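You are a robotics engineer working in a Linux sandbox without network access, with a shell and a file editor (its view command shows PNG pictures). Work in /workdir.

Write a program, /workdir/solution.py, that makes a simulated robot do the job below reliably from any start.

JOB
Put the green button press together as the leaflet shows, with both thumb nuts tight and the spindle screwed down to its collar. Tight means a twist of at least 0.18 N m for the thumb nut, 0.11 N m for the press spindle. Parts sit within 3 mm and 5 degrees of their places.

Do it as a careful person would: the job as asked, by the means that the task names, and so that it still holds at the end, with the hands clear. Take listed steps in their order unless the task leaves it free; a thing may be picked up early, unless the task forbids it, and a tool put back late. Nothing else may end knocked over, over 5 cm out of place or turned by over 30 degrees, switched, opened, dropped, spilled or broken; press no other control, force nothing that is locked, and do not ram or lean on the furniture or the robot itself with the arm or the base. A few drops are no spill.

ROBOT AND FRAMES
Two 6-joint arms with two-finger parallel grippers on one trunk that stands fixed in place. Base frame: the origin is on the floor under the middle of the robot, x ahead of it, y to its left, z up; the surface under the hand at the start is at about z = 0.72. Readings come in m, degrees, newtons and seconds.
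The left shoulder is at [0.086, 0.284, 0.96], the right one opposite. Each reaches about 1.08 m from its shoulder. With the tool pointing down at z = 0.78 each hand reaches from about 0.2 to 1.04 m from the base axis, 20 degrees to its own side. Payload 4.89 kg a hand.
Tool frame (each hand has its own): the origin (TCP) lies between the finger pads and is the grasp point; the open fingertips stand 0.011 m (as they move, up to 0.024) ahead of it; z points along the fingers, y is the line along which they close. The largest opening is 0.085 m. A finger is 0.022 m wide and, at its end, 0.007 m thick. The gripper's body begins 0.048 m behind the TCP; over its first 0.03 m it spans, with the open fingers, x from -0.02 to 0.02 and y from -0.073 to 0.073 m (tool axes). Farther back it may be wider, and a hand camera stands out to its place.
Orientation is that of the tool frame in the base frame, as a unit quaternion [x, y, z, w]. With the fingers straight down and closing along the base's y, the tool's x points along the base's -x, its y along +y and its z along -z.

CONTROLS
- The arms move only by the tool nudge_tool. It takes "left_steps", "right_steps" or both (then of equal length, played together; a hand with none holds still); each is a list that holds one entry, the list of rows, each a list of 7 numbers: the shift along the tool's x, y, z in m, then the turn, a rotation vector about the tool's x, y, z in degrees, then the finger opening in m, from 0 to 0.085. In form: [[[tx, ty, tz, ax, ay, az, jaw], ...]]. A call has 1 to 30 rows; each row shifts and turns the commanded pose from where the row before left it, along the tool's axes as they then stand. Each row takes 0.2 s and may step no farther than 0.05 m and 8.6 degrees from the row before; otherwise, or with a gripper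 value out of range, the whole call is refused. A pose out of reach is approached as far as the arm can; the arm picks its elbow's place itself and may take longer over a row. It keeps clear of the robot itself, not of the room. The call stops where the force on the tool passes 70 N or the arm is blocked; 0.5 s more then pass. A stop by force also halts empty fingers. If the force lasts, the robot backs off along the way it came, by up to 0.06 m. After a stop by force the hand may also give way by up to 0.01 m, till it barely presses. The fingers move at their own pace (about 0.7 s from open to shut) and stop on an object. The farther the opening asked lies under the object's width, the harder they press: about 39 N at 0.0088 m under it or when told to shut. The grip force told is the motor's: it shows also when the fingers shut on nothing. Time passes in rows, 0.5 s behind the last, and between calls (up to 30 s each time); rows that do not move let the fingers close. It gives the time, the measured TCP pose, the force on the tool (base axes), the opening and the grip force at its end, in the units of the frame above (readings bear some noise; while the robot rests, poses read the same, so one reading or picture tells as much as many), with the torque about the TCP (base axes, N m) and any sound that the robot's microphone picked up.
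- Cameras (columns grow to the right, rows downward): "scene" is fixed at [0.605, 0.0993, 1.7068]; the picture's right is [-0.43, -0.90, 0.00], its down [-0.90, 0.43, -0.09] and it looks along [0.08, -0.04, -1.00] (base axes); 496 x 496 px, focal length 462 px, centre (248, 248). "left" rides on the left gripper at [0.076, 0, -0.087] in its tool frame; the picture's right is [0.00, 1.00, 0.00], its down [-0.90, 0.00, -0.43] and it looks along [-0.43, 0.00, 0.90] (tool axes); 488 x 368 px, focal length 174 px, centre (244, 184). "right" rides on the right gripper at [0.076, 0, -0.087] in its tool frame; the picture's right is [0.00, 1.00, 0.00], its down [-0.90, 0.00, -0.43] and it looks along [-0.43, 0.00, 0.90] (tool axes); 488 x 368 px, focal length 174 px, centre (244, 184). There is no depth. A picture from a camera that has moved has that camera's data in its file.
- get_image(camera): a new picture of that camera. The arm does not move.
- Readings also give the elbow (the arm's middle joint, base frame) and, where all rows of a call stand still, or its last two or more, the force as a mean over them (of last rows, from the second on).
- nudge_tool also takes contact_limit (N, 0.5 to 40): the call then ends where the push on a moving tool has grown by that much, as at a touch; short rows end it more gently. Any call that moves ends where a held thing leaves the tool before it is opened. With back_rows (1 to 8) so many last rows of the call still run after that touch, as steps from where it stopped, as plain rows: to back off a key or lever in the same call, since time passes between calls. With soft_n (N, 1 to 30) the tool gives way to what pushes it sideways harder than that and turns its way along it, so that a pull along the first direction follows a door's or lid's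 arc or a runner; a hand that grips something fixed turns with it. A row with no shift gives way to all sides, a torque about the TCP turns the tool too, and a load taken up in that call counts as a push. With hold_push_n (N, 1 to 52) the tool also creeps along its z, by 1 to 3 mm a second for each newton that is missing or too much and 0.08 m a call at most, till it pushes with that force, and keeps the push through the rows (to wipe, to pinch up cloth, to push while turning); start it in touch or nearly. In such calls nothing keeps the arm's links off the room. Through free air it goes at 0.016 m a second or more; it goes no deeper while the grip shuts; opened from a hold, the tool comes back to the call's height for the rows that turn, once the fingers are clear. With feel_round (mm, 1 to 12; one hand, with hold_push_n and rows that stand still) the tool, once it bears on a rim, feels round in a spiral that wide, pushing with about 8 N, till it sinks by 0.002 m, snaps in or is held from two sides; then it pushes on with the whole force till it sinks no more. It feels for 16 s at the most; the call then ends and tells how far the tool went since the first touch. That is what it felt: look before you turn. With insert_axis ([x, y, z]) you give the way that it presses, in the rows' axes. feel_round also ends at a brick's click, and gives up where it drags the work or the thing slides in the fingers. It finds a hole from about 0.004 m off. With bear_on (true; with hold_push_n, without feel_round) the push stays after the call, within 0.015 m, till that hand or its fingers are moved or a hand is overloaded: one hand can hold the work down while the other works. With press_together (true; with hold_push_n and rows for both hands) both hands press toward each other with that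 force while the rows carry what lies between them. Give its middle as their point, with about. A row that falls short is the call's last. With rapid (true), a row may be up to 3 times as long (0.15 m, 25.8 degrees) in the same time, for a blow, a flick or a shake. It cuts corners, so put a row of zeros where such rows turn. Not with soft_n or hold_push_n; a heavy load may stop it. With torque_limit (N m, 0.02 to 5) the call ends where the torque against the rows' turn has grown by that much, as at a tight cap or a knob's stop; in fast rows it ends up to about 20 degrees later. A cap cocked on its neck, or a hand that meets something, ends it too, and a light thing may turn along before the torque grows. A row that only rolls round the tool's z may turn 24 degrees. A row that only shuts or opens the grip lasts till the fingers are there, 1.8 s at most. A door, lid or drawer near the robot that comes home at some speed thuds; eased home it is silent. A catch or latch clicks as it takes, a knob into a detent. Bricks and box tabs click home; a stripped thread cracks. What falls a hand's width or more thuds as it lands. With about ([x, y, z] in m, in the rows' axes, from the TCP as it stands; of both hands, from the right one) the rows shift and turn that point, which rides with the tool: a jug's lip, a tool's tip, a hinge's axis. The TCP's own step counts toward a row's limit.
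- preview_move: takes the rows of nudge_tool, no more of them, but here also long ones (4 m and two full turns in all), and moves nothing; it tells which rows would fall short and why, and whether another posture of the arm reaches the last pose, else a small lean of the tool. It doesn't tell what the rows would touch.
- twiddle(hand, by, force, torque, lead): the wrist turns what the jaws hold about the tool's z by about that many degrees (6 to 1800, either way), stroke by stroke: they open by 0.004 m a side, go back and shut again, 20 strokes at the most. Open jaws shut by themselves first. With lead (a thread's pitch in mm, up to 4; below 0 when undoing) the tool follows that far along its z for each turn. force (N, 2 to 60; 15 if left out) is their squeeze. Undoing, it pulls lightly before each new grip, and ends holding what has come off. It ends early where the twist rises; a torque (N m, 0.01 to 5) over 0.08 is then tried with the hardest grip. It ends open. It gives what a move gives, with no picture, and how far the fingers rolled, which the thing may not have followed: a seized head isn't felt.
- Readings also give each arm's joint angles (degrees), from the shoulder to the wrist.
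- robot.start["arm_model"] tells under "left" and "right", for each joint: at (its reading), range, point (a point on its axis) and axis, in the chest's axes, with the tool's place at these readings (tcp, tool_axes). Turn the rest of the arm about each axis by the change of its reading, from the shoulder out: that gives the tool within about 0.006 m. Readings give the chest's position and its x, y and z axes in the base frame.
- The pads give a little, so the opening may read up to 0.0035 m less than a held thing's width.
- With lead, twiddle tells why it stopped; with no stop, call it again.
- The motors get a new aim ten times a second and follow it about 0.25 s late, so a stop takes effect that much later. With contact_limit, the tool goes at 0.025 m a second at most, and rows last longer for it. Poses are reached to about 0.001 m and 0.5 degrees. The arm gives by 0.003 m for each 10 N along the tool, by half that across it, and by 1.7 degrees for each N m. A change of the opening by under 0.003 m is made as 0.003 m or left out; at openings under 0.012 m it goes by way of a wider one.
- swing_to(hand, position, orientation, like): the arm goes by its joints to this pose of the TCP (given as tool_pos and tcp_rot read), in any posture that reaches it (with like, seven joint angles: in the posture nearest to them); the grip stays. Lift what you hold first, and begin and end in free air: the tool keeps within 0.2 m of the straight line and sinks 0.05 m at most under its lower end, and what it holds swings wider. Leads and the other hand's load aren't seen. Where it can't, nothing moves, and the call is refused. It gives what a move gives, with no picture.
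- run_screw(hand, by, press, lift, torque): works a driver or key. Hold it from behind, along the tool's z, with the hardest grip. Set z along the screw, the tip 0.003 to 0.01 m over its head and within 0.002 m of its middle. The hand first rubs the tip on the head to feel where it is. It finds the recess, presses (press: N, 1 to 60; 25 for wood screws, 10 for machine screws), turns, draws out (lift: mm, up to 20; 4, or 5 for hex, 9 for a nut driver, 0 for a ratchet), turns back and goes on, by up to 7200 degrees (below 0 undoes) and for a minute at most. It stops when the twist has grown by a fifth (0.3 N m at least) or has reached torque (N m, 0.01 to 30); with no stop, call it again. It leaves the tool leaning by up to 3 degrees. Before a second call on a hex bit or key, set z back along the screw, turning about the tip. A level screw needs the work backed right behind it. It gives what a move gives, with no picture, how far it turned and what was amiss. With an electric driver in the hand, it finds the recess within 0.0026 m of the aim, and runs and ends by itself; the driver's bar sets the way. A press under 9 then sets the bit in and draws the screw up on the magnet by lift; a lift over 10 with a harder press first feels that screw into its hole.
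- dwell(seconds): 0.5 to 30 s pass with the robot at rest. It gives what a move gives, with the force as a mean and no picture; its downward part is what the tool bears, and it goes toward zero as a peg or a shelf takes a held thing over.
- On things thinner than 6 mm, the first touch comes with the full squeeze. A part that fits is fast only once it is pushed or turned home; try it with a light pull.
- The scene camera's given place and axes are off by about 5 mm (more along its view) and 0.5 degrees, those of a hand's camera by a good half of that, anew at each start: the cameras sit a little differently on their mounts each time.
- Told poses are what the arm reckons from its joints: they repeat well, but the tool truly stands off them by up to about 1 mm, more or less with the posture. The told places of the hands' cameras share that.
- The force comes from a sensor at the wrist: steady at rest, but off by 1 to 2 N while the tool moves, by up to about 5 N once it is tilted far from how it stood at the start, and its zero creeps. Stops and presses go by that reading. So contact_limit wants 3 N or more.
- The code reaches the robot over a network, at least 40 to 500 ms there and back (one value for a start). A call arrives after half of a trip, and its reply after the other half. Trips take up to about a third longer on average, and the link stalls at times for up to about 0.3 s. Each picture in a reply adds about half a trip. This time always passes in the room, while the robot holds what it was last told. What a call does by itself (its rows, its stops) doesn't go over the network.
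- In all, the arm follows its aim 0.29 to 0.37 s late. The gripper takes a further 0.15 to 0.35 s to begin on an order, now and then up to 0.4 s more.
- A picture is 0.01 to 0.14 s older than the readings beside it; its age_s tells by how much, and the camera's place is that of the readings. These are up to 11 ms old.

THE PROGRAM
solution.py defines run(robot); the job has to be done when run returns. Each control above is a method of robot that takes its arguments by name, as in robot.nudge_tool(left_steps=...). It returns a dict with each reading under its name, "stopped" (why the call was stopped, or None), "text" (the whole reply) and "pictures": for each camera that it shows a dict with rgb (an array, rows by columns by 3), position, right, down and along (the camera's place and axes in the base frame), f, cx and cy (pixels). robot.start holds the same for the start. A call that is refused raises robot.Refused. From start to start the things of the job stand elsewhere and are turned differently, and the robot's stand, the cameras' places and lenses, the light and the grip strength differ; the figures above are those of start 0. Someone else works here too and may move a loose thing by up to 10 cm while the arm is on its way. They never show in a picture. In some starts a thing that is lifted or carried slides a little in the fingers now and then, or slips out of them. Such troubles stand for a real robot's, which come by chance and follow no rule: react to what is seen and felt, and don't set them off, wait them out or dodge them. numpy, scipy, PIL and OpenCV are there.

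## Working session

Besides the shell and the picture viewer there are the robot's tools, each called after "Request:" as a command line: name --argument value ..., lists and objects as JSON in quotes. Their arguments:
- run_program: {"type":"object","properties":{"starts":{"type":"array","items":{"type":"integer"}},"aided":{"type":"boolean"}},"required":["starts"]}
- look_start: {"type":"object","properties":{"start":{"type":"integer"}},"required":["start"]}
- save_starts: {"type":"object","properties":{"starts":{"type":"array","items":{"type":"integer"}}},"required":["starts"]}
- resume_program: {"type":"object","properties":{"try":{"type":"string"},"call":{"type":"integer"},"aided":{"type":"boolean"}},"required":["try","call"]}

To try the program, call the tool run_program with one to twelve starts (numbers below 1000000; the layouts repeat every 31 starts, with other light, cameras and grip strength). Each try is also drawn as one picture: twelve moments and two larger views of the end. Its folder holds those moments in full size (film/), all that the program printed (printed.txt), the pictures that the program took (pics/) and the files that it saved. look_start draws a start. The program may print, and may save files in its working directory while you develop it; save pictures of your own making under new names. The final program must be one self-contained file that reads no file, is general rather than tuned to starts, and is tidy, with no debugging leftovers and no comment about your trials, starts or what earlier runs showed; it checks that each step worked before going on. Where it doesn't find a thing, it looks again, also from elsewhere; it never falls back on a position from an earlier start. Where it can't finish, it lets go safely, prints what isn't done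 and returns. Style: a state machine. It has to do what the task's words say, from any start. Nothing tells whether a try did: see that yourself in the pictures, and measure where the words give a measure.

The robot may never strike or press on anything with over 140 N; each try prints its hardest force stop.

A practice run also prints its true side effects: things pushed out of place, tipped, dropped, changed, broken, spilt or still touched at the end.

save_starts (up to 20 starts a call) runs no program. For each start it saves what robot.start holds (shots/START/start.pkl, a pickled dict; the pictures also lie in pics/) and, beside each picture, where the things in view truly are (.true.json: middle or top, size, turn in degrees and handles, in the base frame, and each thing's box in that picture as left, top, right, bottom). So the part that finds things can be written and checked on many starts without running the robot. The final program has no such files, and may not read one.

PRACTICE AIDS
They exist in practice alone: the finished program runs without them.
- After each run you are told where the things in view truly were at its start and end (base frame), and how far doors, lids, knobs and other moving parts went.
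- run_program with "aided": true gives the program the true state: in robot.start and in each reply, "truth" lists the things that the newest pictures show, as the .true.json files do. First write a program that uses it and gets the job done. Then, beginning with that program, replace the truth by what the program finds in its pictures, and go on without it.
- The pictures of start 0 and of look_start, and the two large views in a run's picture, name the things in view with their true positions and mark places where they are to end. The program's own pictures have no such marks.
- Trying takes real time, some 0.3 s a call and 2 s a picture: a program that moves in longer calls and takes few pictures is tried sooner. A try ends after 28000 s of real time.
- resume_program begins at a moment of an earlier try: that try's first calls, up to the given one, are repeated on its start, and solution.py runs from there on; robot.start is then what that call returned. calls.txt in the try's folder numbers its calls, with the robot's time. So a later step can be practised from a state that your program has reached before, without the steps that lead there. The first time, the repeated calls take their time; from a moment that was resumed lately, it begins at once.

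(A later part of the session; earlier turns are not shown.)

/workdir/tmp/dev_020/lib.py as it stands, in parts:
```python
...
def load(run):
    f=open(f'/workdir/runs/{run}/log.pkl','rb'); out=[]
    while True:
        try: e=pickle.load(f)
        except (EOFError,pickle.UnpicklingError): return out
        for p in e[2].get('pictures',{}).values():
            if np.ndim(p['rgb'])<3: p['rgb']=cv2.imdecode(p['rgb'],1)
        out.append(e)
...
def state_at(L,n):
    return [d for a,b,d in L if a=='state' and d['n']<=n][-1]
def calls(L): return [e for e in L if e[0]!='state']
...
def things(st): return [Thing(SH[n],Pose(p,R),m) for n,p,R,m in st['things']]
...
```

```bash
cd /workdir/dev; cat p5_job.py
```

```text
# ---------------------------------------------------------------- the job

class Step:
    """Where a part goes: along the base, and the heights (mm) of its underside.

    It meets the press at entry and is home at home. A threaded part is set down at start and then turned
    down at pitch till it takes the twist, and snug degrees more. A plain part may be let go up to drop
    above its home.
    """

    def __init__(self, part, along, entry, home, drop=0, start=None, pitch=0, twist=0, snug=0, host=None):
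        self.part, self.host, self.twist, self.snug = part, host, twist, snug
        self.along, self.entry, self.home, self.drop, self.pitch = np.array([along, entry, home, drop, pitch]) / 1000
        self.start = self.home if start is None else start / 1000


STEPS = [Step(LOWER_DIE, 0, 22, 12),
         Step(RING, 0, 46, 36, host=LOWER_DIE),
         *[Step(SPRING, x, 135.5, 22, drop=12) for x in POSTS],
         Step(RAM, 0, 135.5, 74, drop=30),
         Step(UPPER_DIE, 0, 86, 62, drop=6, host=RAM),
         Step(BRIDGE, 0, 135.5, 112),
         *[Step(NUT, x, 135.5, 128, start=134.5, pitch=1.25, twist=0.21, snug=45) for x in POSTS],
         Step(SPINDLE, 0, 132, 98, start=110, pitch=3, twist=0.2, host=BRIDGE)]

FIRST_LOOKS = [(0.72, 0.19, -20, 12), (0.6, 0.1, 0, 0), (0.8, 0.3, -40, 15), (0.5, 0.3, 0, 0)]
SURVEY = [(-0.14, 0.17, 0, 0), (0.07, 0.19, 0, 15), (0, 0.01, -90, 0), (-0.01, 0, 50, 0)]
WIDER_SURVEY = [(-0.2, 0.03, 0, 0), (-0.1, 0.3, 0, 0), (0.12, 0.3, 0, 25), (0.12, 0.08, 0, 25), (0, 0.15, 90, 0)]
THREE_SIDES = [(-110, 0), (0, 15), (110, 0)]
IN_HAND = np.array([2e-3, 2e-4, 2e-3, 0.005, 0.06, 0.005])
ON_PRESS = np.array([1.5e-3, 1.5e-3, 2e-4, 0.02, 0.02, 0.02])
DISHED = 0.032


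class Job:
    """The state machine. Each state is a method that returns the next state, or None at the end."""

    def __init__(self, robot):
        self.robot, readings = robot, dict(robot.start)
        self.hands = [Hand(robot, readings, side) for side in ("left", "right")]
        self.hand = self.hands[0]
        self.views = [View(robot.start["pictures"][h.side], h.mount, h.pose, OPEN) for h in self.hands]
        self.base, self.bench = None, None
        self.fixtures, self.loose, self.mounted, self.leads = [], [], [], []
        self.thing, self.plan = None, None
        self.direct, self.placed, self.tight = True, False, False
        self.setbacks, self.margin, self.dished = 0, Planner.MARGIN, DISHED

    def run(self):
        state = self.find_base
        while state:
            try:
                state = state()
            except (Trouble, self.robot.Refused) as trouble:
                self.note(trouble)
                state = None if state == self.give_up else self.recover
            if state and self.setbacks > 18:
                state, self.setbacks = self.give_up, 0

    def note(self, setback, weight=1):
        print(f"Setback: {setback}.")
        self.setbacks += weight

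    # What is known, and moves that many states share.

    @property
    def step(self):
        return STEPS[len(self.mounted)]

    def known(self, but=None):
        likely = [t for t in self.leads if t.match > 0.85 * t.shape.sure]
        return [t for t in [self.base, *self.fixtures, *self.mounted, *self.loose, *likely] if t and t is not but]

    def planner(self, but=None, **options):
        return Planner(self.hands, self.known(but), **options)

    def missing(self):
        parts = [step.part for step in STEPS[len(self.mounted):]]
        for thing in self.loose:
            parts.remove(thing.shape)
        return parts

    def seat(self, step, height):
        """The pose of a step's part at a height, centred on the part that takes it."""
        pose = self.base.pose @ Pose((step.along, 0, height))
        host = next((t for t in self.mounted if t.shape is step.host), None)
        return Pose((*host.pose.p[:2], pose.p[2]), pose.R) if host else pose

    def on_press(self):
        step = self.step
        return Place(self.seat(step, step.start), step.entry - step.start + 0.008, step.drop)

    def places_for(self, thing, planner):
        """Where it would help to bring the thing, the best first, and whether that is its seat."""
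        if thing.rest == 0:
            yield self.on_press(), True
        for k, rest in enumerate(thing.shape.rests[:thing.rest + 1]):
            for place in planner.free_places(thing.shape, rest, self.bench):
                if k < thing.rest or gap(place.pose.p, thing.pose.p) > 0.04:
                    yield place, False

    def forget(self, thing):
        self.loose = [t for t in self.loose if t is not thing]
        self.fixtures = [t for t in self.fixtures if t is not thing]

    def use(self, hand):
        """Makes room for a hand by parking the other one."""
        for other in self.hands:
            if other is not hand:
                self.park(other)
        self.hand = hand

    def park(self, hand):
        if gap(hand.aim.p, hand.rest.p) > 0.01:
            hand.move(*self.planner().route(hand, hand.rest))

    def look_from(self, pose):
        hand = self.hand
        if not hand.load:
            hand.jaw = OPEN
        hand.move(*self.planner().route(hand, pose))
        return hand.look()

    def look_round(self, spots):
        """Pictures from both hands, at spots (ahead, aside, yaw, lean) about the base."""
        views = []
        for hand in sorted(self.hands, key=lambda h: h is not self.hand):
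            self.use(hand)
            views += [self.look_from(self.bench @ Pose((ahead, hand.sign * aside, 0.19),
                                                       tool_axes(hand.sign * yaw, lean)))
                      for ahead, aside, yaw, lean in spots]
        return views

    def look_aside(self, pose):
        """Pictures from beside a pose and from over it."""
        back, side = (turn(Z, heading(pose.R[:, 1]) + a)[:, 0] for a in (-90, 0))
        side *= math.copysign(1, side @ (self.hand.shoulder - pose.p))
        return [self.look_from(pose.shifted(0.04 * back + 0.06 * side)), self.look_from(pose)]

    def follow_press(self, views):
        """Finds the base anew, near where it was, and takes the mounted parts along."""
        held = [Thing(self.hand.load.shape, v.tool @ self.hand.load.pose) for v in views if self.hand.load]
        if held:
            views = [v.without([t]) for v, t in zip(views, held)]
        base = fit(BASE, self.base.pose, views, self.known(self.base), reaches=(5, 3, 2, 1.5, 1.5))
        if base.match < 0.4:
            found = search([BASE], views, [], self.base.pose.p, 0.13, blur=1.0)
            if not found:
                raise Trouble("the base is not where it was")
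            base = found[0]
            if base.pose.angle_to(self.base.pose) > 90:
                base.pose = base.pose @ Pose(R=turn(Z, 180))
        shift = base.pose @ self.base.pose.inverse()
        for thing in self.mounted:
            thing.pose = shift @ thing.pose
        self.base.pose, self.base.match = base.pose, base.match

    def take_stock(self, views, middle, radius):
        """Checks what stands on the table against new pictures, and looks in them for what is missing."""
        self.leads = []
        for thing in self.loose + [t for t in self.fixtures if t.shape is BLOCK]:
            near = showing(views, thing.middle, self.known(thing))[:4]
            if len(near) > 1 and gap(thing.middle, middle) < radius:
                seen = fit(thing.shape, thing.pose, near, self.known(thing), reaches=(4, 3, 2, 1.5, 1.5))
                if seen.match > 0.7 * thing.shape.sure:
                    thing.pose = seen.pose
                else:
                    self.forget(thing)
        if not any(t.shape is BLOCK for t in self.fixtures):
            self.fixtures += search([BLOCK], views, self.known(), middle, radius)
        for part in sorted(dict.fromkeys(self.missing()), key=lambda p: p.round):
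            self.leads += strays(part, views, self.known(), middle, radius)

    def see_hold(self, view):
        """Looks whether the part has slid in the fingers, and if so how it is held now."""
        load = self.hand.load
        seen = fit(load.shape, load.pose, [view.from_tool()], freedom=IN_HAND, reaches=(6, 4, 2, 1.5, 1.5))
        if seen.match < 0.8 * load.shape.sure:
            raise Trouble(f"the {load.shape.name} has shifted in the fingers")
        if np.linalg.norm(seen.middle - load.middle) > 0.0025 or seen.pose.angle_to(load.pose) > 3.5:
            load.pose = seen.pose

    def back_off(self, height):
        """Straight up, as far as the arm reaches."""
        hand = self.hand
        poses = [hand.aim.shifted(h * Z) for h in np.arange(height, 0, -0.005)]
        hand.move(next((p for p in poses if hand.posture(p)[0] > 0.002), hand.aim))

    def let_go(self, rise):
        self.hand.load = None
        self.hand.set_jaw(self.hand.span + Planner.PLAY)
        self.back_off(rise)

    # The states.

    def find_base(self):
        for x, y, yaw, lean in FIRST_LOOKS:
            for hand in self.hands:
                hand.move(Pose((x, hand.sign * max(y, 0.19), TABLE + 0.31), tool_axes(hand.sign * yaw, lean)))
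                self.views.append(hand.look())
            found = search([BASE], self.views, [], (0.75, 0), 0.33, blur=1.5)
            if found:
                self.base = found[0]
                self.bench = Pose(self.base.pose.p, turn(Z, wrap(heading(self.base.pose.R[:, 1]), 180)))
                self.fixtures = search([LEAFLET] * 2, self.views, [], self.bench.p, 0.7, cell=0.005)
                return self.survey
        print("The press base was not found.")
        return self.give_up

    def survey(self):
        views = self.look_round(SURVEY)
        calibrate([self.base], views)
        if fit(BASE, self.base.pose, views).match < 0.55:
            self.base, self.views = None, views
            raise Trouble("what was taken for the base is not it")
        self.fixtures = search([LEAFLET] * 2, self.views + views, [self.base], self.bench.p, 0.7, cell=0.005)
        found = search([BLOCK] + self.missing(), self.views[2:] + views, self.known(), self.bench.p, 0.42)
        calibrate([self.base] + [t for t in found if t.match > 0.65], views, reaches=(2, 1.5, 1.5))
        self.fixtures += [t for t in found if t.shape is BLOCK]
        self.loose = [t for t in found if t.shape is not BLOCK]
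        return self.choose

    def seek(self):
        """Looks for the missing parts all over the table."""
        self.note(f"the {self.step.part.name} is missing", 3)
        views = self.look_round(SURVEY + WIDER_SURVEY)
        self.follow_press(views)
        self.take_stock(views, self.bench.p, 0.5)
        return self.choose

    def examine(self):
        """Looks closely whether the part is at the likeliest place, and how it lies there."""
        part = self.step.part
        lead = next(t for t in self.leads if t.shape is part)
        self.leads.remove(lead)
        self.use(min(self.hands, key=lambda h: gap(h.shoulder, lead.middle) - 0.08 * (h is self.hand)))
        hand, known, views = self.hand, self.known(), []
        planner, hand.jaw = Planner(self.hands, known + [lead]), OPEN
        for yaw, lean in THREE_SIDES:
            axes = tool_axes(heading(lead.middle - hand.shoulder) + yaw, lean)
            pose = planner.down_to(hand, Pose(lead.middle + 0.055 * Z, axes))
            hand.move(*planner.route(hand, pose), pose)
            views.append(hand.look())
        rivals = poses_at(part, np.r_[lead.middle[:2], lead.skin[:, 2].min()], views, known) if part.round else []
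        rivals = [t for t in rivals + [fit(part, lead.pose, views, known)] if t.clear_of(known)]
        seen = max(rivals, key=lambda t: t.match, default=Thing(part, lead.pose))
        propped = fit_propped(part, seen.pose, views, known)
        seen = propped if propped.match > seen.match + 0.12 else seen
        if weakest_match(seen, views, known) < max(0.55, 0.8 - 0.04 * self.setbacks) * part.sure:
            self.setbacks += 1
            return self.choose
        if part in (LOWER_DIE, BRIDGE):
            seen.pose = self.right_way_round(seen, lead, views)
        self.loose.append(seen)
        self.leads = [t for t in self.leads if t.shape is not part]
        return self.choose

    def right_way_round(self, thing, before, views):
        """Tells top from bottom by the bridge's bush or the dish in the lower die; these show only from above."""
        part = thing.shape
        up, down = sorted([thing.pose, thing.pose @ part.flip], key=Pose.tilt)
        if up.tilt() > 25:
            return min(up, down, key=lambda pose: pose.tilt(before.pose.R[:, 2]))
        if part is BRIDGE:
            up, down = (fit_propped(part, pose, views, self.known()) for pose in (up, down))
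            return down.pose if down.match > up.match + 0.05 else up.pose
        uneven = unevenness(Thing(part, up), views)
        if uneven > self.dished:
            return up
        self.dished = min(DISHED, 1.6 * uneven)
        return down

    def choose(self):
        """Plans the next step: straight to the press, or else by way of a better place on the table."""
        if len(self.mounted) == len(STEPS):
            return self.finish
        things = [t for t in self.loose if t.shape is self.step.part]
        if not things:
            return self.examine if any(t.shape is self.step.part for t in self.leads) else self.seek
        tiers = (False, self.margin), (True, self.margin), (True, Planner.GRAZING)
        for (fine, margin), thing in itertools.product(tiers, things):
            picks = self.planner(thing, fine=fine, margin=margin).picks(thing)
            planner = self.planner(thing, fine=fine, margin=min(margin, Planner.MARGIN))
            for place, self.direct in self.places_for(thing, planner):
                self.thing, self.plan = thing, planner.transfer(picks, thing.shape, place)
                if self.plan:
                    return self.approach
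        self.note(f"no hand can take the {self.step.part.name} where it lies", 5)
        self.loose, self.leads = [t for t in self.loose if t not in things], things + self.leads
        return self.choose

    def approach(self):
        """Looks at the part from right above its grip: it may have been moved."""
        thing, pick = self.thing, self.plan.pick
        self.placed, self.tight = False, False
        self.use(self.plan.hand)
        hand, planner = self.hand, self.planner()
        over = pick.tool.shifted(pick.rise * Z)
        hand.jaw = OPEN if gripper(OPEN).room(over, planner.points) > 0.01 else pick.opening
        hand.move(*planner.route(hand, over), over)
        seen = fit(thing.shape, thing.pose, [hand.look()], self.known(thing), reaches=(4, 3, 2, 1.5, 1.5))
        if seen.match < 0.6 * thing.shape.sure:
            raise Trouble(f"the {thing.shape.name} is not where it was")
        shift = seen.pose @ thing.pose.inverse()
        thing.pose = seen.pose
        self.plan = self.plan._replace(pick=pick._replace(tool=shift @ pick.tool, part=shift @ pick.part))
        return self.grasp

    def grasp(self):
        hand, thing, pick = self.hand, self.thing, self.plan.pick
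        hand.jaw = pick.opening
        hand.settle_at(pick.tool.shifted(pick.rise * Z), within=0.001)
        if hand.lower(pick.tool.p[2], 8) > 0.002:
            self.margin += 0.002
            raise Trouble(f"something is in the way of the {thing.shape.name}")
        hand.close_on(thing.shape, self.plan.grip.width)
        self.margin = Planner.MARGIN
        held, centred = hand.pose.inverse() @ pick.part, self.plan.grip.pose.inverse()
        hand.load = Thing(thing.shape, Pose((held.p[0], centred.p[1], held.p[2]), centred.R))
        self.loose.remove(thing)
        self.back_off(pick.rise)
        return self.carry if self.direct else self.set_down

    def carry(self):
        """Brings the part over the press, and sees how both truly stand."""
        hand, load, put = self.hand, self.hand.load, self.plan.put
        views = self.look_aside(upright(put.tool, 40).shifted(put.rise * Z))
        self.see_hold(views[-1])
        self.follow_press(views)
        grip = Grip(0, load.pose.inverse(), hand.span)
        put = self.planner(fine=True, margin=Planner.GRAZING).put(hand, grip, load.shape, self.on_press())
        if not put:
            raise Trouble(f"the {load.shape.name} cannot reach its seat as it is held")
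        self.plan = self.plan._replace(put=put)
        return self.insert

    def insert(self):
        """Lowers the part into its seat, and feels round for the way in where it meets a rim."""
        hand, step, put = self.hand, self.step, self.plan.put
        over = put.tool.shifted(put.rise * Z)
        hand.move(*self.planner().route(hand, over))
        hand.settle_at(over)
        felt, left, enough = 0, math.inf, np.clip((step.entry - step.start - step.drop) / 2, 0.0025, 0.006)
        while left > enough:
            before, left = left, hand.lower(put.tool.p[2] - 0.002, 4) - 0.002
            if left > max(enough, before - 0.001):
                felt += 1
                if felt > 2:
                    raise Trouble(f"the {step.part.name} does not go in")
                hand.play([hand.aim] * 2, hold_push_n=8, feel_round=4, insert_axis=[*map(float, -hand.aim.R[2])])
                left = hand.pose.p[2] - put.tool.p[2]
        self.thing, self.placed = Thing(step.part, self.seat(step, step.start)), True
        self.let_go(put.rise + 0.01)
        return self.tighten if step.pitch else self.check

    def tighten(self):
        """Turns a threaded part down stroke by stroke, till it takes the twist."""
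        step, thing = self.step, self.thing
        self.loose.append(thing)
        stroke = self.planner(thing).stroke(thing)
        if not stroke:
            raise Trouble(f"no hand can turn the {step.part.name}")
        self.use(stroke.hand)
        hand, width = self.hand, step.part.width
        height = thing.pose.p[2] - TABLE

        def tool(angle, height):
            return Pose(self.seat(step, max(height, step.home)).p, turn(Z, stroke.yaw - angle)) @ stroke.grip

        self.follow_press(self.look_aside(tool(0, height + 0.03)))
        hand.jaw = width + Planner.PLAY
        hand.settle_at(tool(0, height + 0.03))
        if hand.lower(tool(0, height).p[2], 8) > 0.002:
            raise Trouble(f"something is in the way of the {step.part.name}")
        lead, slow = step.pitch / 360, False
        while height > step.home - 2.5 * step.pitch:
            hand.close_on(step.part, width)
            angles = np.arange(1.5, 46, 1.5) if slow else np.arange(7.5, stroke.sweep + 1, 7.5)
            resists = hand.play([tool(a, height - lead * a) for a in angles], torque_limit=step.twist)
            turned = wrap(heading(tool(90, height).R[:, 1]) - heading(hand.aim.R[:, 1])) + 90
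            height -= lead * turned
            if slow and resists and turned < 15:
                hand.play([tool(turned + a, height) for a in np.arange(1.5, step.snug + 1, 1.5)])
                break
            slow = bool(resists)
            hand.set_jaw(width + 0.008)
            hand.play([tool(a, height) for a in np.linspace(turned, 0, 2 + int(abs(turned) / 7.5))[1:]])
        else:
            raise Trouble(f"the {step.part.name} does not get tight")
        hand.set_jaw(width + 0.008)
        self.tight = True
        self.back_off(0.03)
        return self.check

    def check(self):
        """Looks whether the part is home, or else where on the press it stands."""
        step, hand = self.step, self.hand
        self.forget(self.thing)
        seat = self.seat(step, step.entry)
        views = self.look_aside(upright(Pose(seat.p + 0.04 * Z, hand.aim.R), 40))
        self.follow_press(views)
        fits = [fit(step.part, self.seat(step, height), views, self.known(), ON_PRESS)
                for height in np.arange(step.home, step.entry + 0.002, 0.004)]
        seen = max(fits, key=lambda t: t.match + 0.1 * (t is fits[0]))
        if seen.match < (0.8 if self.placed else 1.1) * step.part.sure:
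            return self.look_near
        home = self.seat(step, step.home)
        sits = np.linalg.norm(seen.pose.p - home.p) < 0.0027 and seen.pose.tilt() < 4
        self.thing = seen
        if sits and (self.tight or not step.pitch):
            self.mounted.append(Thing(step.part, Pose((*seen.pose.p[:2], home.p[2]), home.R)))
            self.setbacks, self.placed, self.tight, self.thing = 0, False, False, None
            return self.choose
        self.note(f"the {step.part.name} is not home yet")
        if step.pitch:
            return self.tighten
        self.loose.append(seen)
        return self.choose

    def set_down(self):
        """Sets the part down on the table, to take it anew."""
        hand, load = self.hand, self.hand.load
        planner, grip = self.planner(fine=True, margin=0), Grip(0, load.pose.inverse(), hand.span)
        puts = (planner.put(hand, grip, load.shape, place)
                for rest in load.shape.rests for place in planner.free_places(load.shape, rest, self.bench))
        put = next(filter(None, puts), None)
        if not put:
            raise Trouble(f"there is no room to set the {load.shape.name} down")
        hand.move(*planner.route(hand, put.tool), put.tool.shifted(0.025 * Z))
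        hand.lower(put.tool.p[2] - 0.006, 5)
        self.leads.insert(0, Thing(load.shape, put.part, 1.0))
        self.setbacks += 1
        self.let_go(put.rise)
        return self.examine

    def recover(self):
        """Gets the hand free, and looks for the part again."""
        hand = self.hand
        if not hand.load:
            hand.set_jaw(max(hand.reading("width"), self.step.part.width) + 0.008)
        self.back_off(0.06)
        if hand.load:
            return self.set_down
        if not self.base:
            return self.find_base
        self.forget(self.thing)
        return self.check if gap(hand.pose.p, self.base.pose.p) < 0.1 else self.look_near

    def look_near(self):
        """Looks for the part round the hand."""
        middle = self.hand.pose.at_height(TABLE + 0.18).p
        bearing = heading(middle - self.hand.shoulder)
        views = [self.look_from(Pose(middle, tool_axes(bearing + yaw, lean))) for yaw, lean in THREE_SIDES]
        self.take_stock(views, middle, 0.25)
        return self.choose

    def finish(self):
        for hand in self.hands:
            self.park(hand)
        print("The press is put together.")

    def give_up(self):
        """Sets down what is held, and leaves the hands clear."""
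        print("Not done:", ", ".join(step.part.name for step in STEPS[len(self.mounted):]))
        hand = self.hand
        if hand.load:
            hand.lower(TABLE, 5)
            self.let_go(0.06)
        for hand in self.hands:
            self.park(hand)


def run(robot):
    Job(robot).run()
```

```bash
cd /workdir/dev; cat spy.py e10.py build.sh brief.sh show.sh; ls ../runs | tail -30
```

```text
# ---- development only: log of all calls
import pickle as _pickle, time as _time, traceback as _tb
_log = open('log.txt', 'w')
def _say(*a): print(*a, file=_log, flush=True)
def _v(x, k=1000): return '(' + ' '.join(f'{v*k:.1f}' for v in np.ravel(x)) + ')'
class _Spy:
    def __init__(s, robot):
        s.robot, s.start, s.Refused = robot, robot.start, robot.Refused
        s.last = dict(robot.start); s.f = open('log.pkl', 'wb'); s.n = 0
        s.dump('start', {}, robot.start)
    def dump(s, name, kw, r):
        d = dict(s.last); d['pictures'] = {k: dict(p, rgb=cv2.imencode('.png', np.asarray(p['rgb']))[1]) for k, p in r.get('pictures', {}).items()}
        _pickle.dump((name, kw, d), s.f); s.f.flush()
    def __getattr__(s, name):
        def call(**kw):
            r = getattr(s.robot, name)(**kw); s.n += 1
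            s.last.update(r); s.dump(name, kw, r)
            opts = {k: v for k, v in kw.items() if not k.endswith('_steps') and k != 'insert_axis'}
            if name != 'get_image':
                h = 'left' if 'left_steps' in kw or kw.get('hand') == 'left' else 'right'
                snd = [l for l in r['text'].split('\n') if 'sound' in l.lower() or 'heard' in l.lower()]
                _say(f"    {s.n} t{r['time_s']:.0f} {h[0]} {len(kw.get(h+'_steps', [[]])[0])} {opts or ''} p{_v(r[h+'_tool_pos'])} F{_v(r[h+'_contact_force'],1)} M{np.round(r[h+'_moment'],2).tolist()} w{r[h+'_width']*1000:.1f}", (r['stopped'] or '')[:110], *snd)
            return r
        return call
def _wrap(name):
    f = getattr(Job, name)
    def g(self):
        _say(f'== {name} call {self.robot.n} step {len(self.mounted)}' + (f' tilt {self.thing.pose.tilt():.0f} direct {self.direct} w{self.plan.grip.width*1000:.0f} lean {self.plan.pick.tool.tilt(-Z):.0f}/{self.plan.put.tool.tilt(-Z):.0f} cost {self.plan.cost:.1f}' if name == 'approach' and self.plan.put else ''))
        _pickle.dump(('state', name, dict(n=self.robot.n, things=[(t.shape.name, t.pose.p, t.pose.R, t.match) for t in self.known()], mounts=[h.mount.error for h in self.hands],
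            load=self.hand.load and (self.hand.load.shape.name, self.hand.load.pose.p, self.hand.load.pose.R), mounted=len(self.mounted))), self.robot.f)
        try: return f(self)
        except Exception as e:
            _say('!! ', name, repr(e)); raise
    g.__name__ = name; setattr(Job, name, g)
for _n in 'find_base survey seek examine choose approach grasp carry insert tighten check set_down look_near recover finish give_up'.split():
    if hasattr(Job, _n): _wrap(_n)
_fit = fit
def fit(shape, pose, views, *a, **k):
    t = _fit(shape, pose, views, *a, **k)
    import sys
    who = sys._getframe(1).f_code.co_name
    if who == '<listcomp>' or who == '<genexpr>': who = sys._getframe(2).f_code.co_name
    if who == "fit_propped": who = "search" if sys._getframe(2).f_code.co_name in ("strays", "<listcomp>") else "propped"
    if who not in ("search", "strays", "poses_at") and not (who == "check" and t.match < 0.3):
        _say(f'  fit[{who}] {shape.name} m{t.match:.2f} at{_v(t.middle)} d{_v(t.middle - pose(shape.height/2*Z))} r{_v(Rotation.from_matrix(t.pose.R @ pose.R.T).as_rotvec(degrees=True),1)}')
    return t
_search = search
def search(shapes, *a, **k):
    f = _search(shapes, *a, **k)
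    _say('  search', len(shapes), ' '.join(f'{t.shape.name}:{t.match:.2f}{_v(t.middle)}' for t in f))
    return f
_strays, _uneven = strays, unevenness
def strays(part, *a, **k):
    f = _strays(part, *a, **k)
    _say('  strays', part.name, ' '.join(f'{t.match:.2f}{_v(t.middle)}t{t.pose.tilt():.0f}' for t in f))
    return f
def unevenness(*a):
    u = _uneven(*a); _say(f'  uneven {u:.3f}'); return u
_run = run
def run(robot):
    try: _run(_Spy(robot))
    except Exception: _say(_tb.format_exc()); print(_tb.format_exc()[-600:])

# injected drops: at a chosen moment of carrying, the jaws open by themselves
_carry, _grasp = Job.carry, Job.grasp
def _drop(self, why):
    hand = self.hand; part = hand.load.shape
    _say('** injected drop', part.name, why)
    hand.load = None; hand.jaw = min(OPEN, hand.span + 0.02); hand.play([hand.aim] * 4)
    raise Trouble(f'the {part.name} slipped out of the fingers')
def carry(self):
    if not hasattr(self, 'rng'):
        self.rng = np.random.default_rng(int(abs(self.base.pose.p[0]) * 1e7) % 100000)
        self.todo = set(self.rng.choice([0, 0, 0, 1, 1, 2, 3, 4, 5, 5, 7, 8, 9], 4).tolist())
    k = len(self.mounted)
    if k in self.todo:
        self.todo.remove(k); hand, put = self.hand, self.plan.put
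        way = self.planner().route(hand, upright(put.tool, 40))
        hand.move(*way[:1 + int(self.rng.uniform(0, 0.75) * len(way))])
        _drop(self, 'in carry')
    return _carry(self)
Job.carry = carry
#!/bin/sh
cd /workdir/dev; cat p[0-9]_*.py > /workdir/tmp/clean.py; python3 -m pyflakes /workdir/tmp/clean.py 2>/dev/null
if [ "$1" = final ]; then cp /workdir/tmp/clean.py ../solution.py; else cat /workdir/tmp/clean.py spy.py $1 > ../solution.py; fi
python3 -m py_compile ../solution.py; wc -l /workdir/tmp/clean.py
#!/bin/sh
# brief.sh RUN FROM TO : states, fits and stops only
awk -v a=$2 -v b=$3 '/^    [0-9]+ t/{n=$1; if($0!~/stopped|heard|hold_push/) next} /^== /{n=$4} n>=a&&n<=b' /workdir/runs/$1/log.txt | grep -v 'follow_press\|== choose\|== grasp\|== recover' | sed "s/contact_limit/cl/; s/torque_limit/tl/; s/hold_push_n/hp/; s/ M\[[^]]*\]//; s/stopped in row/row/; s/: the force on the tool changed.*/ touch/; s/ ([a-z]* hand)//; s/^ *//; s/; the commanded pose is now the measured one//; s/\.[0-9]\([ )]\)/\1/g; s/ call / /" | cut -c1-${4:-170}
#!/bin/sh
# show.sh RUN FROM TO : log lines between calls
awk -v a=$2 -v b=$3 '/^    [0-9]+ t/{n=$1} n>=a&&n<=b' /workdir/runs/$1/log.txt | sed 's/contact_limit/cl/; s/torque_limit/tl/; s/hold_push_n/hp/; s/ M\[[^]]*\]//; s/stopped in row/row/; s/: the force on the tool changed.*/ touch/; s/ ([a-z]* hand)//; s/^ *//' | cut -c1-${4:-170}
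020_start26
020_start27
020_start28
020_start29
020_start30
020_start4
021_start133
021_start135
021_start143
021_start144
021_start146
021_start147
021_start148
021_start150
021_start151
021_start152
021_start153
021_start154
022_start155
022_start157
022_start158
022_start160
022_start162
022_start163
022_start165
022_start168
022_start170
022_start171
022_start178
022_start183
```

```bash
cd /workdir; cat runs/022_start163/printed.txt | head -40; dev/brief.sh 022_start163 0 140 200 | head -120
```

```text
Setback: the lower die slipped out of the fingers.
Setback: the lower die is missing.
Setback: the lower die has shifted in the fingers.
Setback: the lower die is not where it was.
Setback: the lower die has shifted in the fingers.
Setback: the lower die has shifted in the fingers.
Setback: the lower die does not go in.
Setback: the lower die is missing.
Not done: lower die, die ring, die spring, die spring, ram plate, upper die, press bridge, thumb nut, thumb nut, press spindle
== find_base 0 step 0
search 1 press base:0.71(786 41 787)
search 2 
== survey 4 step 0
fit[survey] press base m0.75 at(784 43 787) d(-0 0 -0) r(0 -0 0)
search 2 leaflet:0.54(921 180 720)
search 11 die spring:0.77(827 126 746) upper die:0.76(624 21 736) press bridge:0.75(712 275 730) spindle block:0.74(940 14 740) ram plate:0.68(600 182 726) thumb nut:0.68(771 -156 727) thumb nut:0.67(
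== approach 22 step 0 tilt 0 direct True w34 lean 40/40 cost 3.2
fit[approach] lower die m0.52 at(968 -117 736) d(1 -0 0) r(-0 -0 -0)
** injected drop lower die in carry
30 t74 r 4  p(891 -60 914) F(-0 1 -0) w54  heard: thud
== look_near 32 step 0
fit[take_stock] die spring m0.70 at(827 126 746) d(0 0 0) r(0 -0 -0)
fit[take_stock] thumb nut m0.60 at(771 -157 727) d(0 -1 0) r(0 -0 -0)
fit[take_stock] thumb nut m0.62 at(684 -187 727) d(0 -0 0) r(0 -0 -0)
fit[take_stock] die ring m0.21 at(860 -78 730) d(-6 0 -0) r(0 -0 0)
fit[take_stock] press spindle m0.49 at(713 -93 735) d(-0 -0 0) r(-0 -0 0)
fit[take_stock] spindle block m0.70 at(940 14 740) d(0 -0 0) r(0 -0 0)
strays lower die 0.38(851 -84 736)t0 0.21(1105 -165 737)t90 0.21(1000 -293 736)t180
strays die ring 0.19(1115 -175 739)t90
== examine 38 step 0
fit[examine] lower die m0.20 at(852 -84 736) d(0 0 -0) r(0 -0 0)
fit[propped] lower die m0.36 at(856 -84 735) d(0 -0 -1) r(-2 -11 0)
== examine 45 step 0
fit[examine] lower die m0.10 at(1106 -166 737) d(0 -0 0) r(0 -0 3)
fit[propped] lower die m0.20 at(1121 -176 737) d(-2 0 0) r(0 6 8)
== examine 52 step 0
fit[examine] lower die m0.16 at(1000 -292 736) d(-0 0 -0) r(-0 0 -0)
fit[propped] lower die m0.22 at(1007 -292 733) d(1 -0 -3) r(-1 3 1)
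== seek 59 step 0
fit[take_stock] die spring m0.87 at(827 126 746) d(-0 -0 -0) r(0 -0 -0)
fit[take_stock] upper die m0.78 at(624 21 736) d(-0 0 0) r(-0 0 -0)
fit[take_stock] press bridge m0.90 at(712 275 730) d(-0 0 0) r(0 0 -0)
fit[take_stock] ram plate m0.83 at(600 182 726) d(-0 0 -0) r(0 -0 -0)
fit[take_stock] thumb nut m0.71 at(771 -156 727) d(0 1 0) r(0 -0 -0)
fit[take_stock] thumb nut m0.67 at(684 -187 727) d(0 0 -0) r(-0 0 0)
fit[take_stock] die spring m0.71 at(537 -56 746) d(-0 0 -0) r(0 -0 -0)
fit[take_stock] press spindle m0.38 at(714 -92 735) d(0 0 0) r(-0 -0 -1)
fit[take_stock] spindle block m0.76 at(940 14 740) d(-0 0 0) r(0 -0 0)
strays lower die 0.33(854 -83 736)t180 0.20(1121 -176 736)t180 0.18(858 -49 737)t90 0.17(997 -287 736)t180
strays die ring 
== examine 96 step 0
fit[examine] lower die m0.28 at(855 -84 736) d(0 -0 -0) r(0 0 -0)
fit[propped] lower die m0.41 at(853 -82 737) d(3 -1 0) r(-10 -20 1)
uneven 0.303
== approach 103 step 0 tilt 0 direct True w34 lean 0/0 cost 0.7
fit[approach] lower die m0.55 at(848 -84 736) d(-1 -3 -0) r(-0 0 0)
== carry 110 step 0
fit[see_hold] lower die m0.24 at(1 0 19) d(1 0 -0) r(0 -4 0)
!!  carry Trouble('the lower die has shifted in the fingers')
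== set_down 115 step 0
117 t342 r 4 {'cl': 5} p(610 -106 756) F(-0 0 1) w37 row 4 touch
== examine 119 step 0
fit[examine] lower die m0.20 at(611 -106 736) d(1 0 0) r(0 0 -0)
fit[propped] lower die m0.25 at(613 -103 738) d(-0 0 1) r(2 5 -0)
== approach 125 step 0 tilt 90 direct False w34 lean 40/50 cost 3.3
fit[approach] lower die m0.21 at(611 -102 737) d(-2 1 0) r(0 0 1)
!!  approach Trouble('the lower die is not where it was')
== look_near 130 step 0
fit[take_stock] upper die m0.67 at(624 20 736) d(-0 -0 0) r(0 0 -0)
fit[take_stock] thumb nut m0.66 at(771 -156 727) d(0 -0 0) r(0 -0 -0)
fit[take_stock] thumb nut m0.63 at(684 -186 727) d(-0 0 0) r(0 0 0)
fit[take_stock] die spring m0.54 at(537 -56 746) d(-0 -0 0) r(0 0 -0)
fit[take_stock] press spindle m0.40 at(714 -92 735) d(0 0 -0) r(-0 -0 0)
strays lower die 0.38(617 -106 736)t0 0.19(854 -51 737)t90
strays die ring 
== examine 136 step 0
```

```bash
cd /workdir; cat runs/022_start165/printed.txt | head -40; grep -n "^== \|^!!\|^\*\*" runs/022_start165/log.txt | grep -v "choose\|grasp" | tail -50 | cut -c1-150
```

```text
Setback: the die spring slipped out of the fingers.
Setback: the upper die slipped out of the fingers.
Setback: the upper die is missing.
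Setback: the upper die slipped out of the fingers.
Setback: the upper die slipped out of the fingers.
Setback: the upper die is missing.
Setback: the upper die is missing.
Not done: upper die, press bridge, thumb nut, thumb nut, press spindle
58:== carry call 49 step 1
63:== insert call 53 step 1
69:== check call 58 step 1
77:== approach call 62 step 2 tilt 0 direct True w24 lean 0/0 cost 0.7
86:** injected drop die spring in carry
88:== recover call 70 step 2
91:== check call 72 step 2
95:== look_near call 76 step 2
104:== approach call 82 step 2 tilt 0 direct True w24 lean 0/0 cost 0.6
113:== carry call 89 step 2
118:== insert call 93 step 2
125:== check call 99 step 2
135:== examine call 103 step 3
142:== approach call 109 step 3 tilt 0 direct True w24 lean 0/0 cost 0.6
150:== carry call 115 step 3
155:== insert call 119 step 3
162:== check call 125 step 3
172:== approach call 129 step 4 tilt 0 direct True w36 lean 0/0 cost 0.7
180:== carry call 135 step 4
185:== insert call 139 step 4
193:== check call 146 step 4
201:== approach call 150 step 5 tilt 0 direct True w30 lean 0/0 cost 0.6
211:** injected drop upper die in carry
213:== recover call 159 step 5
216:== look_near call 161 step 5
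226:== examine call 167 step 5
234:== examine call 174 step 5
242:== seek call 181 step 5
270:== examine call 218 step 5
278:== approach call 225 step 5 tilt 76 direct False w30 lean 31/45 cost 2.5
287:== set_down call 232 step 5
289:!!  set_down Trouble('the upper die slipped out of the fingers')
290:== recover call 233 step 5
293:== look_near call 235 step 5
302:== examine call 242 step 5
310:== approach call 249 step 5 tilt 76 direct False w30 lean 31/45 cost 2.5
318:== set_down call 255 step 5
324:== examine call 260 step 5
331:== approach call 266 step 5 tilt 0 direct True w30 lean 0/0 cost 0.6
339:== carry call 272 step 5
341:!!  carry Trouble('the upper die slipped out of the fingers')
342:== recover call 273 step 5
345:== look_near call 275 step 5
354:== seek call 281 step 5
382:== examine call 318 step 5
389:== examine call 324 step 5
397:== examine call 331 step 5
405:== seek call 338 step 5
433:== examine call 375 step 5
440:== give_up call 382 step 5
```

```bash
cd /workdir; dev/brief.sh 022_start165 272 400 220 | grep -v "take_stock"; cat tmp/v.py; cat dev/lib.py
```

```text
== carry 272 step 5
273 t700 l 12  p(619 -35 922) F(-1 0 0) w0 row 5: the held thing left the tool
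!!  carry Trouble('the upper die slipped out of the fingers')
== look_near 275 step 5
strays upper die 
== seek 281 step 5
strays upper die 0.23(919 -325 732)t76 0.23(749 -319 732)t76 0.20(806 -415 732)t76
== examine 318 step 5
fit[examine] upper die m0.08 at(918 -323 732) d(-0 2 0) r(0 0 -2)
fit[propped] upper die m0.13 at(918 -317 733) d(0 0 0) r(-2 -2 -2)
== examine 324 step 5
fit[examine] upper die m0.11 at(750 -317 732) d(1 1 0) r(-0 -0 4)
fit[propped] upper die m0.23 at(752 -317 737) d(0 0 0) r(-4 1 -0)
== examine 331 step 5
fit[examine] upper die m0.12 at(805 -415 732) d(-0 0 0) r(0 -0 3)
fit[propped] upper die m0.39 at(811 -431 733) d(0 0 0) r(0 1 0)
== seek 338 step 5
strays upper die 0.27(752 -323 732)t76 0.23(919 -325 732)t76
== examine 375 step 5
fit[examine] upper die m0.08 at(751 -323 732) d(-0 -0 0) r(-0 0 -0)
fit[propped] upper die m0.22 at(752 -318 736) d(0 0 0) r(-1 2 -0)
== give_up 382 step 5
# v.py RUN x,y,z half scale n1 n2 ... : crops of pictures with known things drawn
exec(open('/workdir/dev/lib.py').read())
L=load(sys.argv[1]); c=np.array(eval(sys.argv[2]))/1000; h=int(sys.argv[3]); sc=float(sys.argv[4]); C=calls(L); ims=[]
ns=[]
for a in sys.argv[5:]:
    lo,_,hi=a.partition('-'); ns+=[n for n in range(int(lo),int(hi or lo)+1) if C[n][0]=='get_image']
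for n in ns:
    v=view_at(L,n); im=draw(v,things(state_at(L,n)),sc,(c,h)); cv2.putText(im,str(n),(2,14),0,0.5,(0,0,255),1); ims.append(im)
tile(ims,min(len(ims),1400//(2*h)))
import pickle, json, glob, time, os, sys
for _p in sorted(glob.glob('/workdir/dev/p[0-9]_*.py')):
    exec(compile(open(_p).read(), _p, 'exec'))
np.set_printoptions(precision=2, suppress=True, linewidth=180)
def mkview(d, side, mount):
    tool=Pose(d[side+'_tool_pos'], Rotation.from_quat(d[side+'_tcp_rot']).as_matrix())
    return View(d['pictures'][side], mount, tool, d[side+'_width'])
def draw(view, things, scale=2, crop=None, mask=False, gain=1.0):
    im=cv2.resize(np.clip(view.rgb[:,:,::-1]*gain,0,255).astype(np.uint8),None,fx=scale,fy=scale,interpolation=cv2.INTER_CUBIC)
    if mask:
        m=cv2.resize(view.open,None,fx=scale,fy=scale,interpolation=cv2.INTER_NEAREST)
        cs,_=cv2.findContours(m,cv2.RETR_LIST,cv2.CHAIN_APPROX_NONE); cv2.drawContours(im,cs,-1,(255,255,0),1)
    for t in things:
        P,_,w=t.shape.edges(t.pose.inverse()(view.camera.p))
        P=t.pose(P); px=view.project(P)[0]
        for p,ok in zip(px,view.shows(px)):
            if ok: cv2.circle(im,tuple(int(v) for v in ((p+0.5)*scale-0.5).round()),1,(255,0,255),-1)
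    if crop is not None:
        c,h=crop; u,v=((view.project(np.array([c]))[0][0])*scale).astype(int)
        im=cv2.copyMakeBorder(im,h,h,h,h,0); u=int(np.clip(u,0,im.shape[1]-2*h)); v=int(np.clip(v,0,im.shape[0]-2*h)); im=im[v:v+2*h,u:u+2*h]
    return im
def tile(ims,n,path='/workdir/tmp/m.png'):
    ims=list(ims)
    while len(ims)%n: ims.append(np.zeros_like(ims[0]))
    cv2.imwrite(path,np.vstack([np.hstack(ims[i:i+n]) for i in range(0,len(ims),n)]))
def load(run):
    f=open(f'/workdir/runs/{run}/log.pkl','rb'); out=[]
    while True:
        try: e=pickle.load(f)
        except (EOFError,pickle.UnpicklingError): return out
        for p in e[2].get('pictures',{}).values():
            if np.ndim(p['rgb'])<3: p['rgb']=cv2.imdecode(p['rgb'],1)
        out.append(e)
def views_of(L, mounts):
    return [mkview(d,kw['camera'],mounts[kw['camera']]) for n,kw,d in L if n=='get_image']
def truth_of(s):
    T={}
    for k in (s%31,s%31+31):
      for h in ('scene','left','right'):
        p=f'/workdir/shots/{k}/pics/000_{h}.true.json'
        if os.path.exists(p):
            for t in json.load(open(p))['things']: T[(t['name'],round(t['centre'][0],2),round(t['centre'][1],2))]=t
    return list(T.values())
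def state_at(L,n):
    return [d for a,b,d in L if a=='state' and d['n']<=n][-1]
def calls(L): return [e for e in L if e[0]!='state']
SH={s.name:s for s in [BASE,BLOCK,LEAFLET,LOWER_DIE,RING,SPRING,RAM,UPPER_DIE,BRIDGE,NUT,SPINDLE]}
def things(st): return [Thing(SH[n],Pose(p,R),m) for n,p,R,m in st['things']]
def view_at(L,n):
    st=state_at(L,n); c=calls(L)[n]; side=c[1]['camera']; m=Mount(); m.correct(st['mounts'][side=='right'])
    return mkview(c[2],side,m)
```

```bash
cd /workdir; python3 tmp/v.py 022_start163 860,-70,730 60 4 38-45 96-103; 
```

```text
(no output)
```

View /workdir/tmp/m.png

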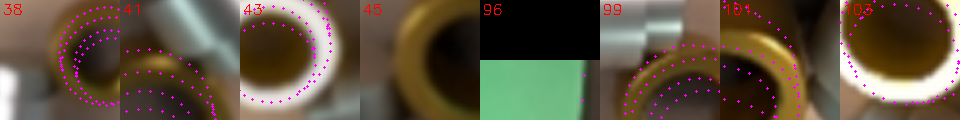

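```bash
cd /workdir; python3 tmp/v.py 022_start163 860,-70,730 170 2.5 33-45 96-103; 
```

```text
(no output)
```

View /workdir/tmp/m.png

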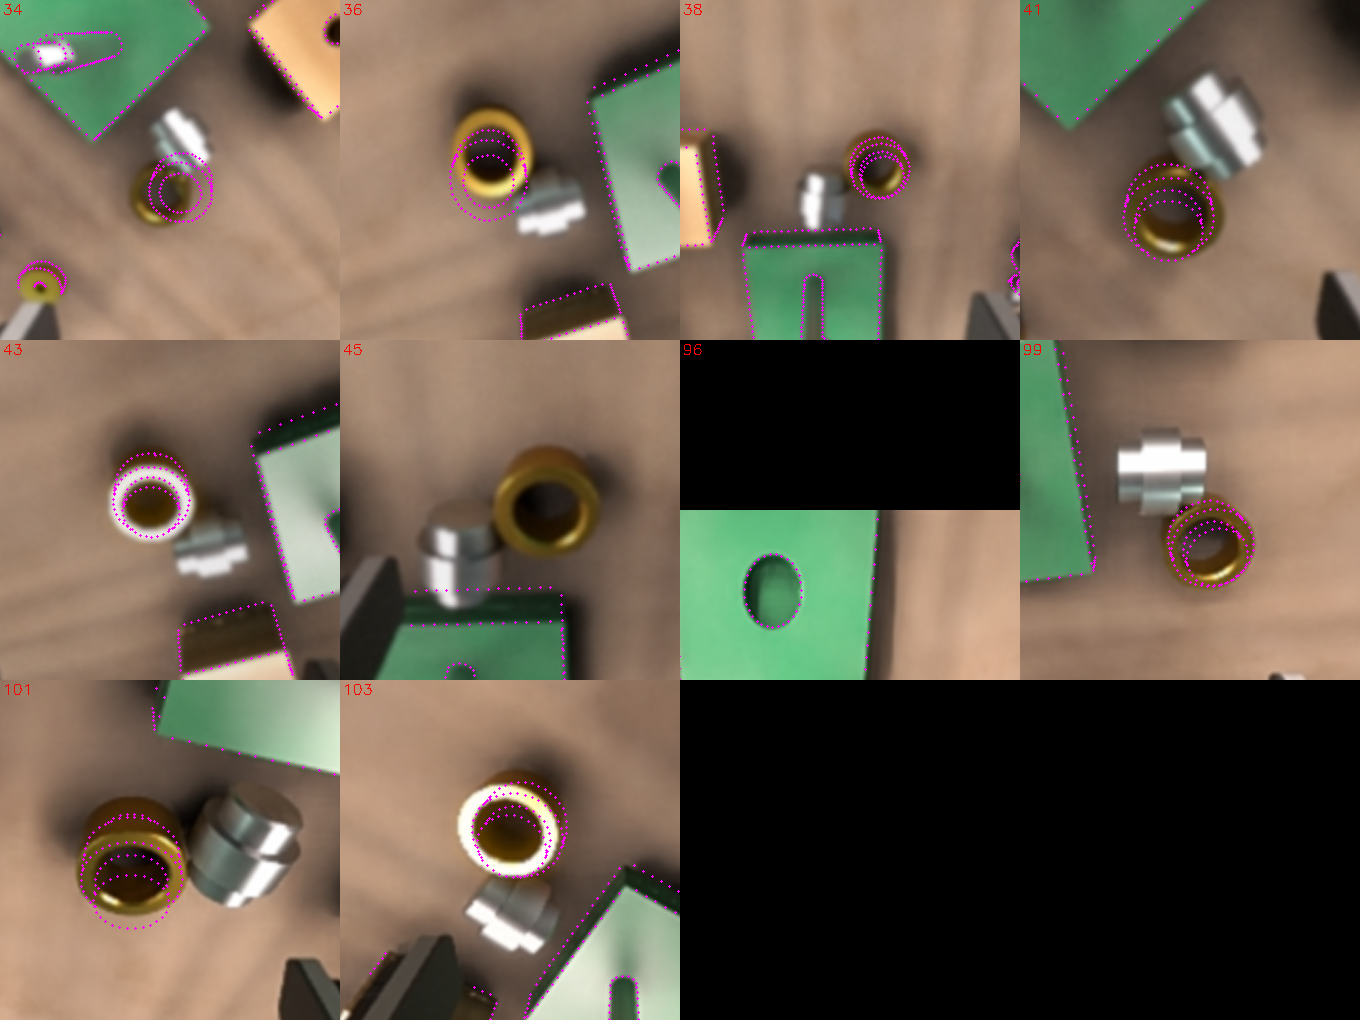

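```bash
cd /workdir; python3 tmp/v.py 022_start165 452,16,737 110 2 275-318; grep -i "upper die" runs/022_start165/printed.txt | head; ls runs/022_start165; python3 - <<'E'
import pickle
exec(open('/workdir/dev/lib.py').read())
L=load('022_start165'); C=calls(L)
for n in range(270,320):
    if C[n][0]=='get_image':
        print(n,C[n][1],np.round(C[n][2][C[n][1]['camera']+'_tool_pos'],3),[(t['name'],t['centre'],t.get('tilt')) for t in C[n][2].get('truth',[]) if 'upper' in t['name']])
print([(t.shape.name,t.middle) for t in things(state_at(L,300))])
E
```

```text
Setback: the upper die slipped out of the fingers.
Setback: the upper die is missing.
Setback: the upper die slipped out of the fingers.
Setback: the upper die slipped out of the fingers.
Setback: the upper die is missing.
Setback: the upper die is missing.
Not done: upper die, press bridge, thumb nut, thumb nut, press spindle
calls.txt
film
film.png
log.pkl
log.txt
pics
printed.txt
solution.py
277 {'camera': 'left'} [ 0.62 -0.04  0.9 ] [('upper die', [0.452, 0.016, 0.737], 180)]
279 {'camera': 'left'} [ 0.62 -0.04  0.9 ] [('upper die', [0.452, 0.016, 0.737], 180)]
281 {'camera': 'left'} [ 0.62 -0.04  0.9 ] [('upper die', [0.452, 0.016, 0.737], 180)]
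283 {'camera': 'left'} [0.69 0.25 0.91] [('upper die', [0.452, 0.016, 0.737], 180)]
285 {'camera': 'left'} [0.9  0.27 0.91] [('upper die', [0.452, 0.016, 0.737], 180)]
287 {'camera': 'left'} [0.83 0.09 0.91] [('upper die', [0.452, 0.016, 0.737], 180)]
289 {'camera': 'left'} [0.82 0.08 0.91] [('upper die', [0.452, 0.016, 0.737], 180)]
291 {'camera': 'left'} [0.63 0.11 0.91] [('upper die', [0.452, 0.016, 0.737], 180)]
293 {'camera': 'left'} [0.73 0.38 0.91] [('upper die', [0.452, 0.016, 0.737], 180)]
295 {'camera': 'left'} [0.95 0.38 0.91] [('upper die', [0.452, 0.016, 0.737], 180)]
297 {'camera': 'left'} [0.95 0.16 0.91] [('upper die', [0.452, 0.016, 0.737], 180)]
299 {'camera': 'left'} [0.83 0.23 0.91] [('upper die', [0.452, 0.016, 0.737], 180)]
302 {'camera': 'right'} [ 0.69 -0.09  0.91] [('upper die', [0.452, 0.016, 0.737], 180)]
304 {'camera': 'right'} [ 0.9  -0.11  0.91] [('upper die', [0.452, 0.016, 0.737], 180)]
306 {'camera': 'right'} [0.82 0.06 0.91] [('upper die', [0.452, 0.016, 0.737], 180)]
308 {'camera': 'right'} [0.81 0.07 0.91] [('upper die', [0.452, 0.016, 0.737], 180)]
310 {'camera': 'right'} [0.63 0.05 0.91] [('upper die', [0.452, 0.016, 0.737], 180)]
312 {'camera': 'right'} [ 0.73 -0.22  0.91] [('upper die', [0.452, 0.016, 0.737], 180)]
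314 {'camera': 'right'} [ 0.95 -0.22  0.91] [('upper die', [0.452, 0.016, 0.737], 180)]
316 {'camera': 'right'} [ 0.95 -0.    0.91] [('upper die', [0.452, 0.016, 0.737], 180)]
318 {'camera': 'right'} [ 0.83 -0.07  0.91] [('upper die', [0.452, 0.016, 0.737], 180)]
[('press base', array([0.84, 0.07, 0.79])), ('leaflet', array([1.03, 0.04, 0.72])), ('leaflet', array([ 1.03, -0.51,  0.72])), ('spindle block', array([ 0.93, -0.06,  0.74])), ('lower die', array([0.84, 0.07, 0.75])), ('die ring', array([0.84, 0.07, 0.77])), ('die spring', array([0.84, 0.01, 0.77])), ('die spring', array([0.84, 0.13, 0.77])), ('ram plate', array([0.83, 0.08, 0.8 ])), ('thumb nut', array([0.69, 0.04, 0.73])), ('press bridge', array([0.63, 0.19, 0.73])), ('thumb nut', array([ 0.82, -0.11,  0.73])), ('press spindle', array([ 0.94, -0.22,  0.74]))]
```

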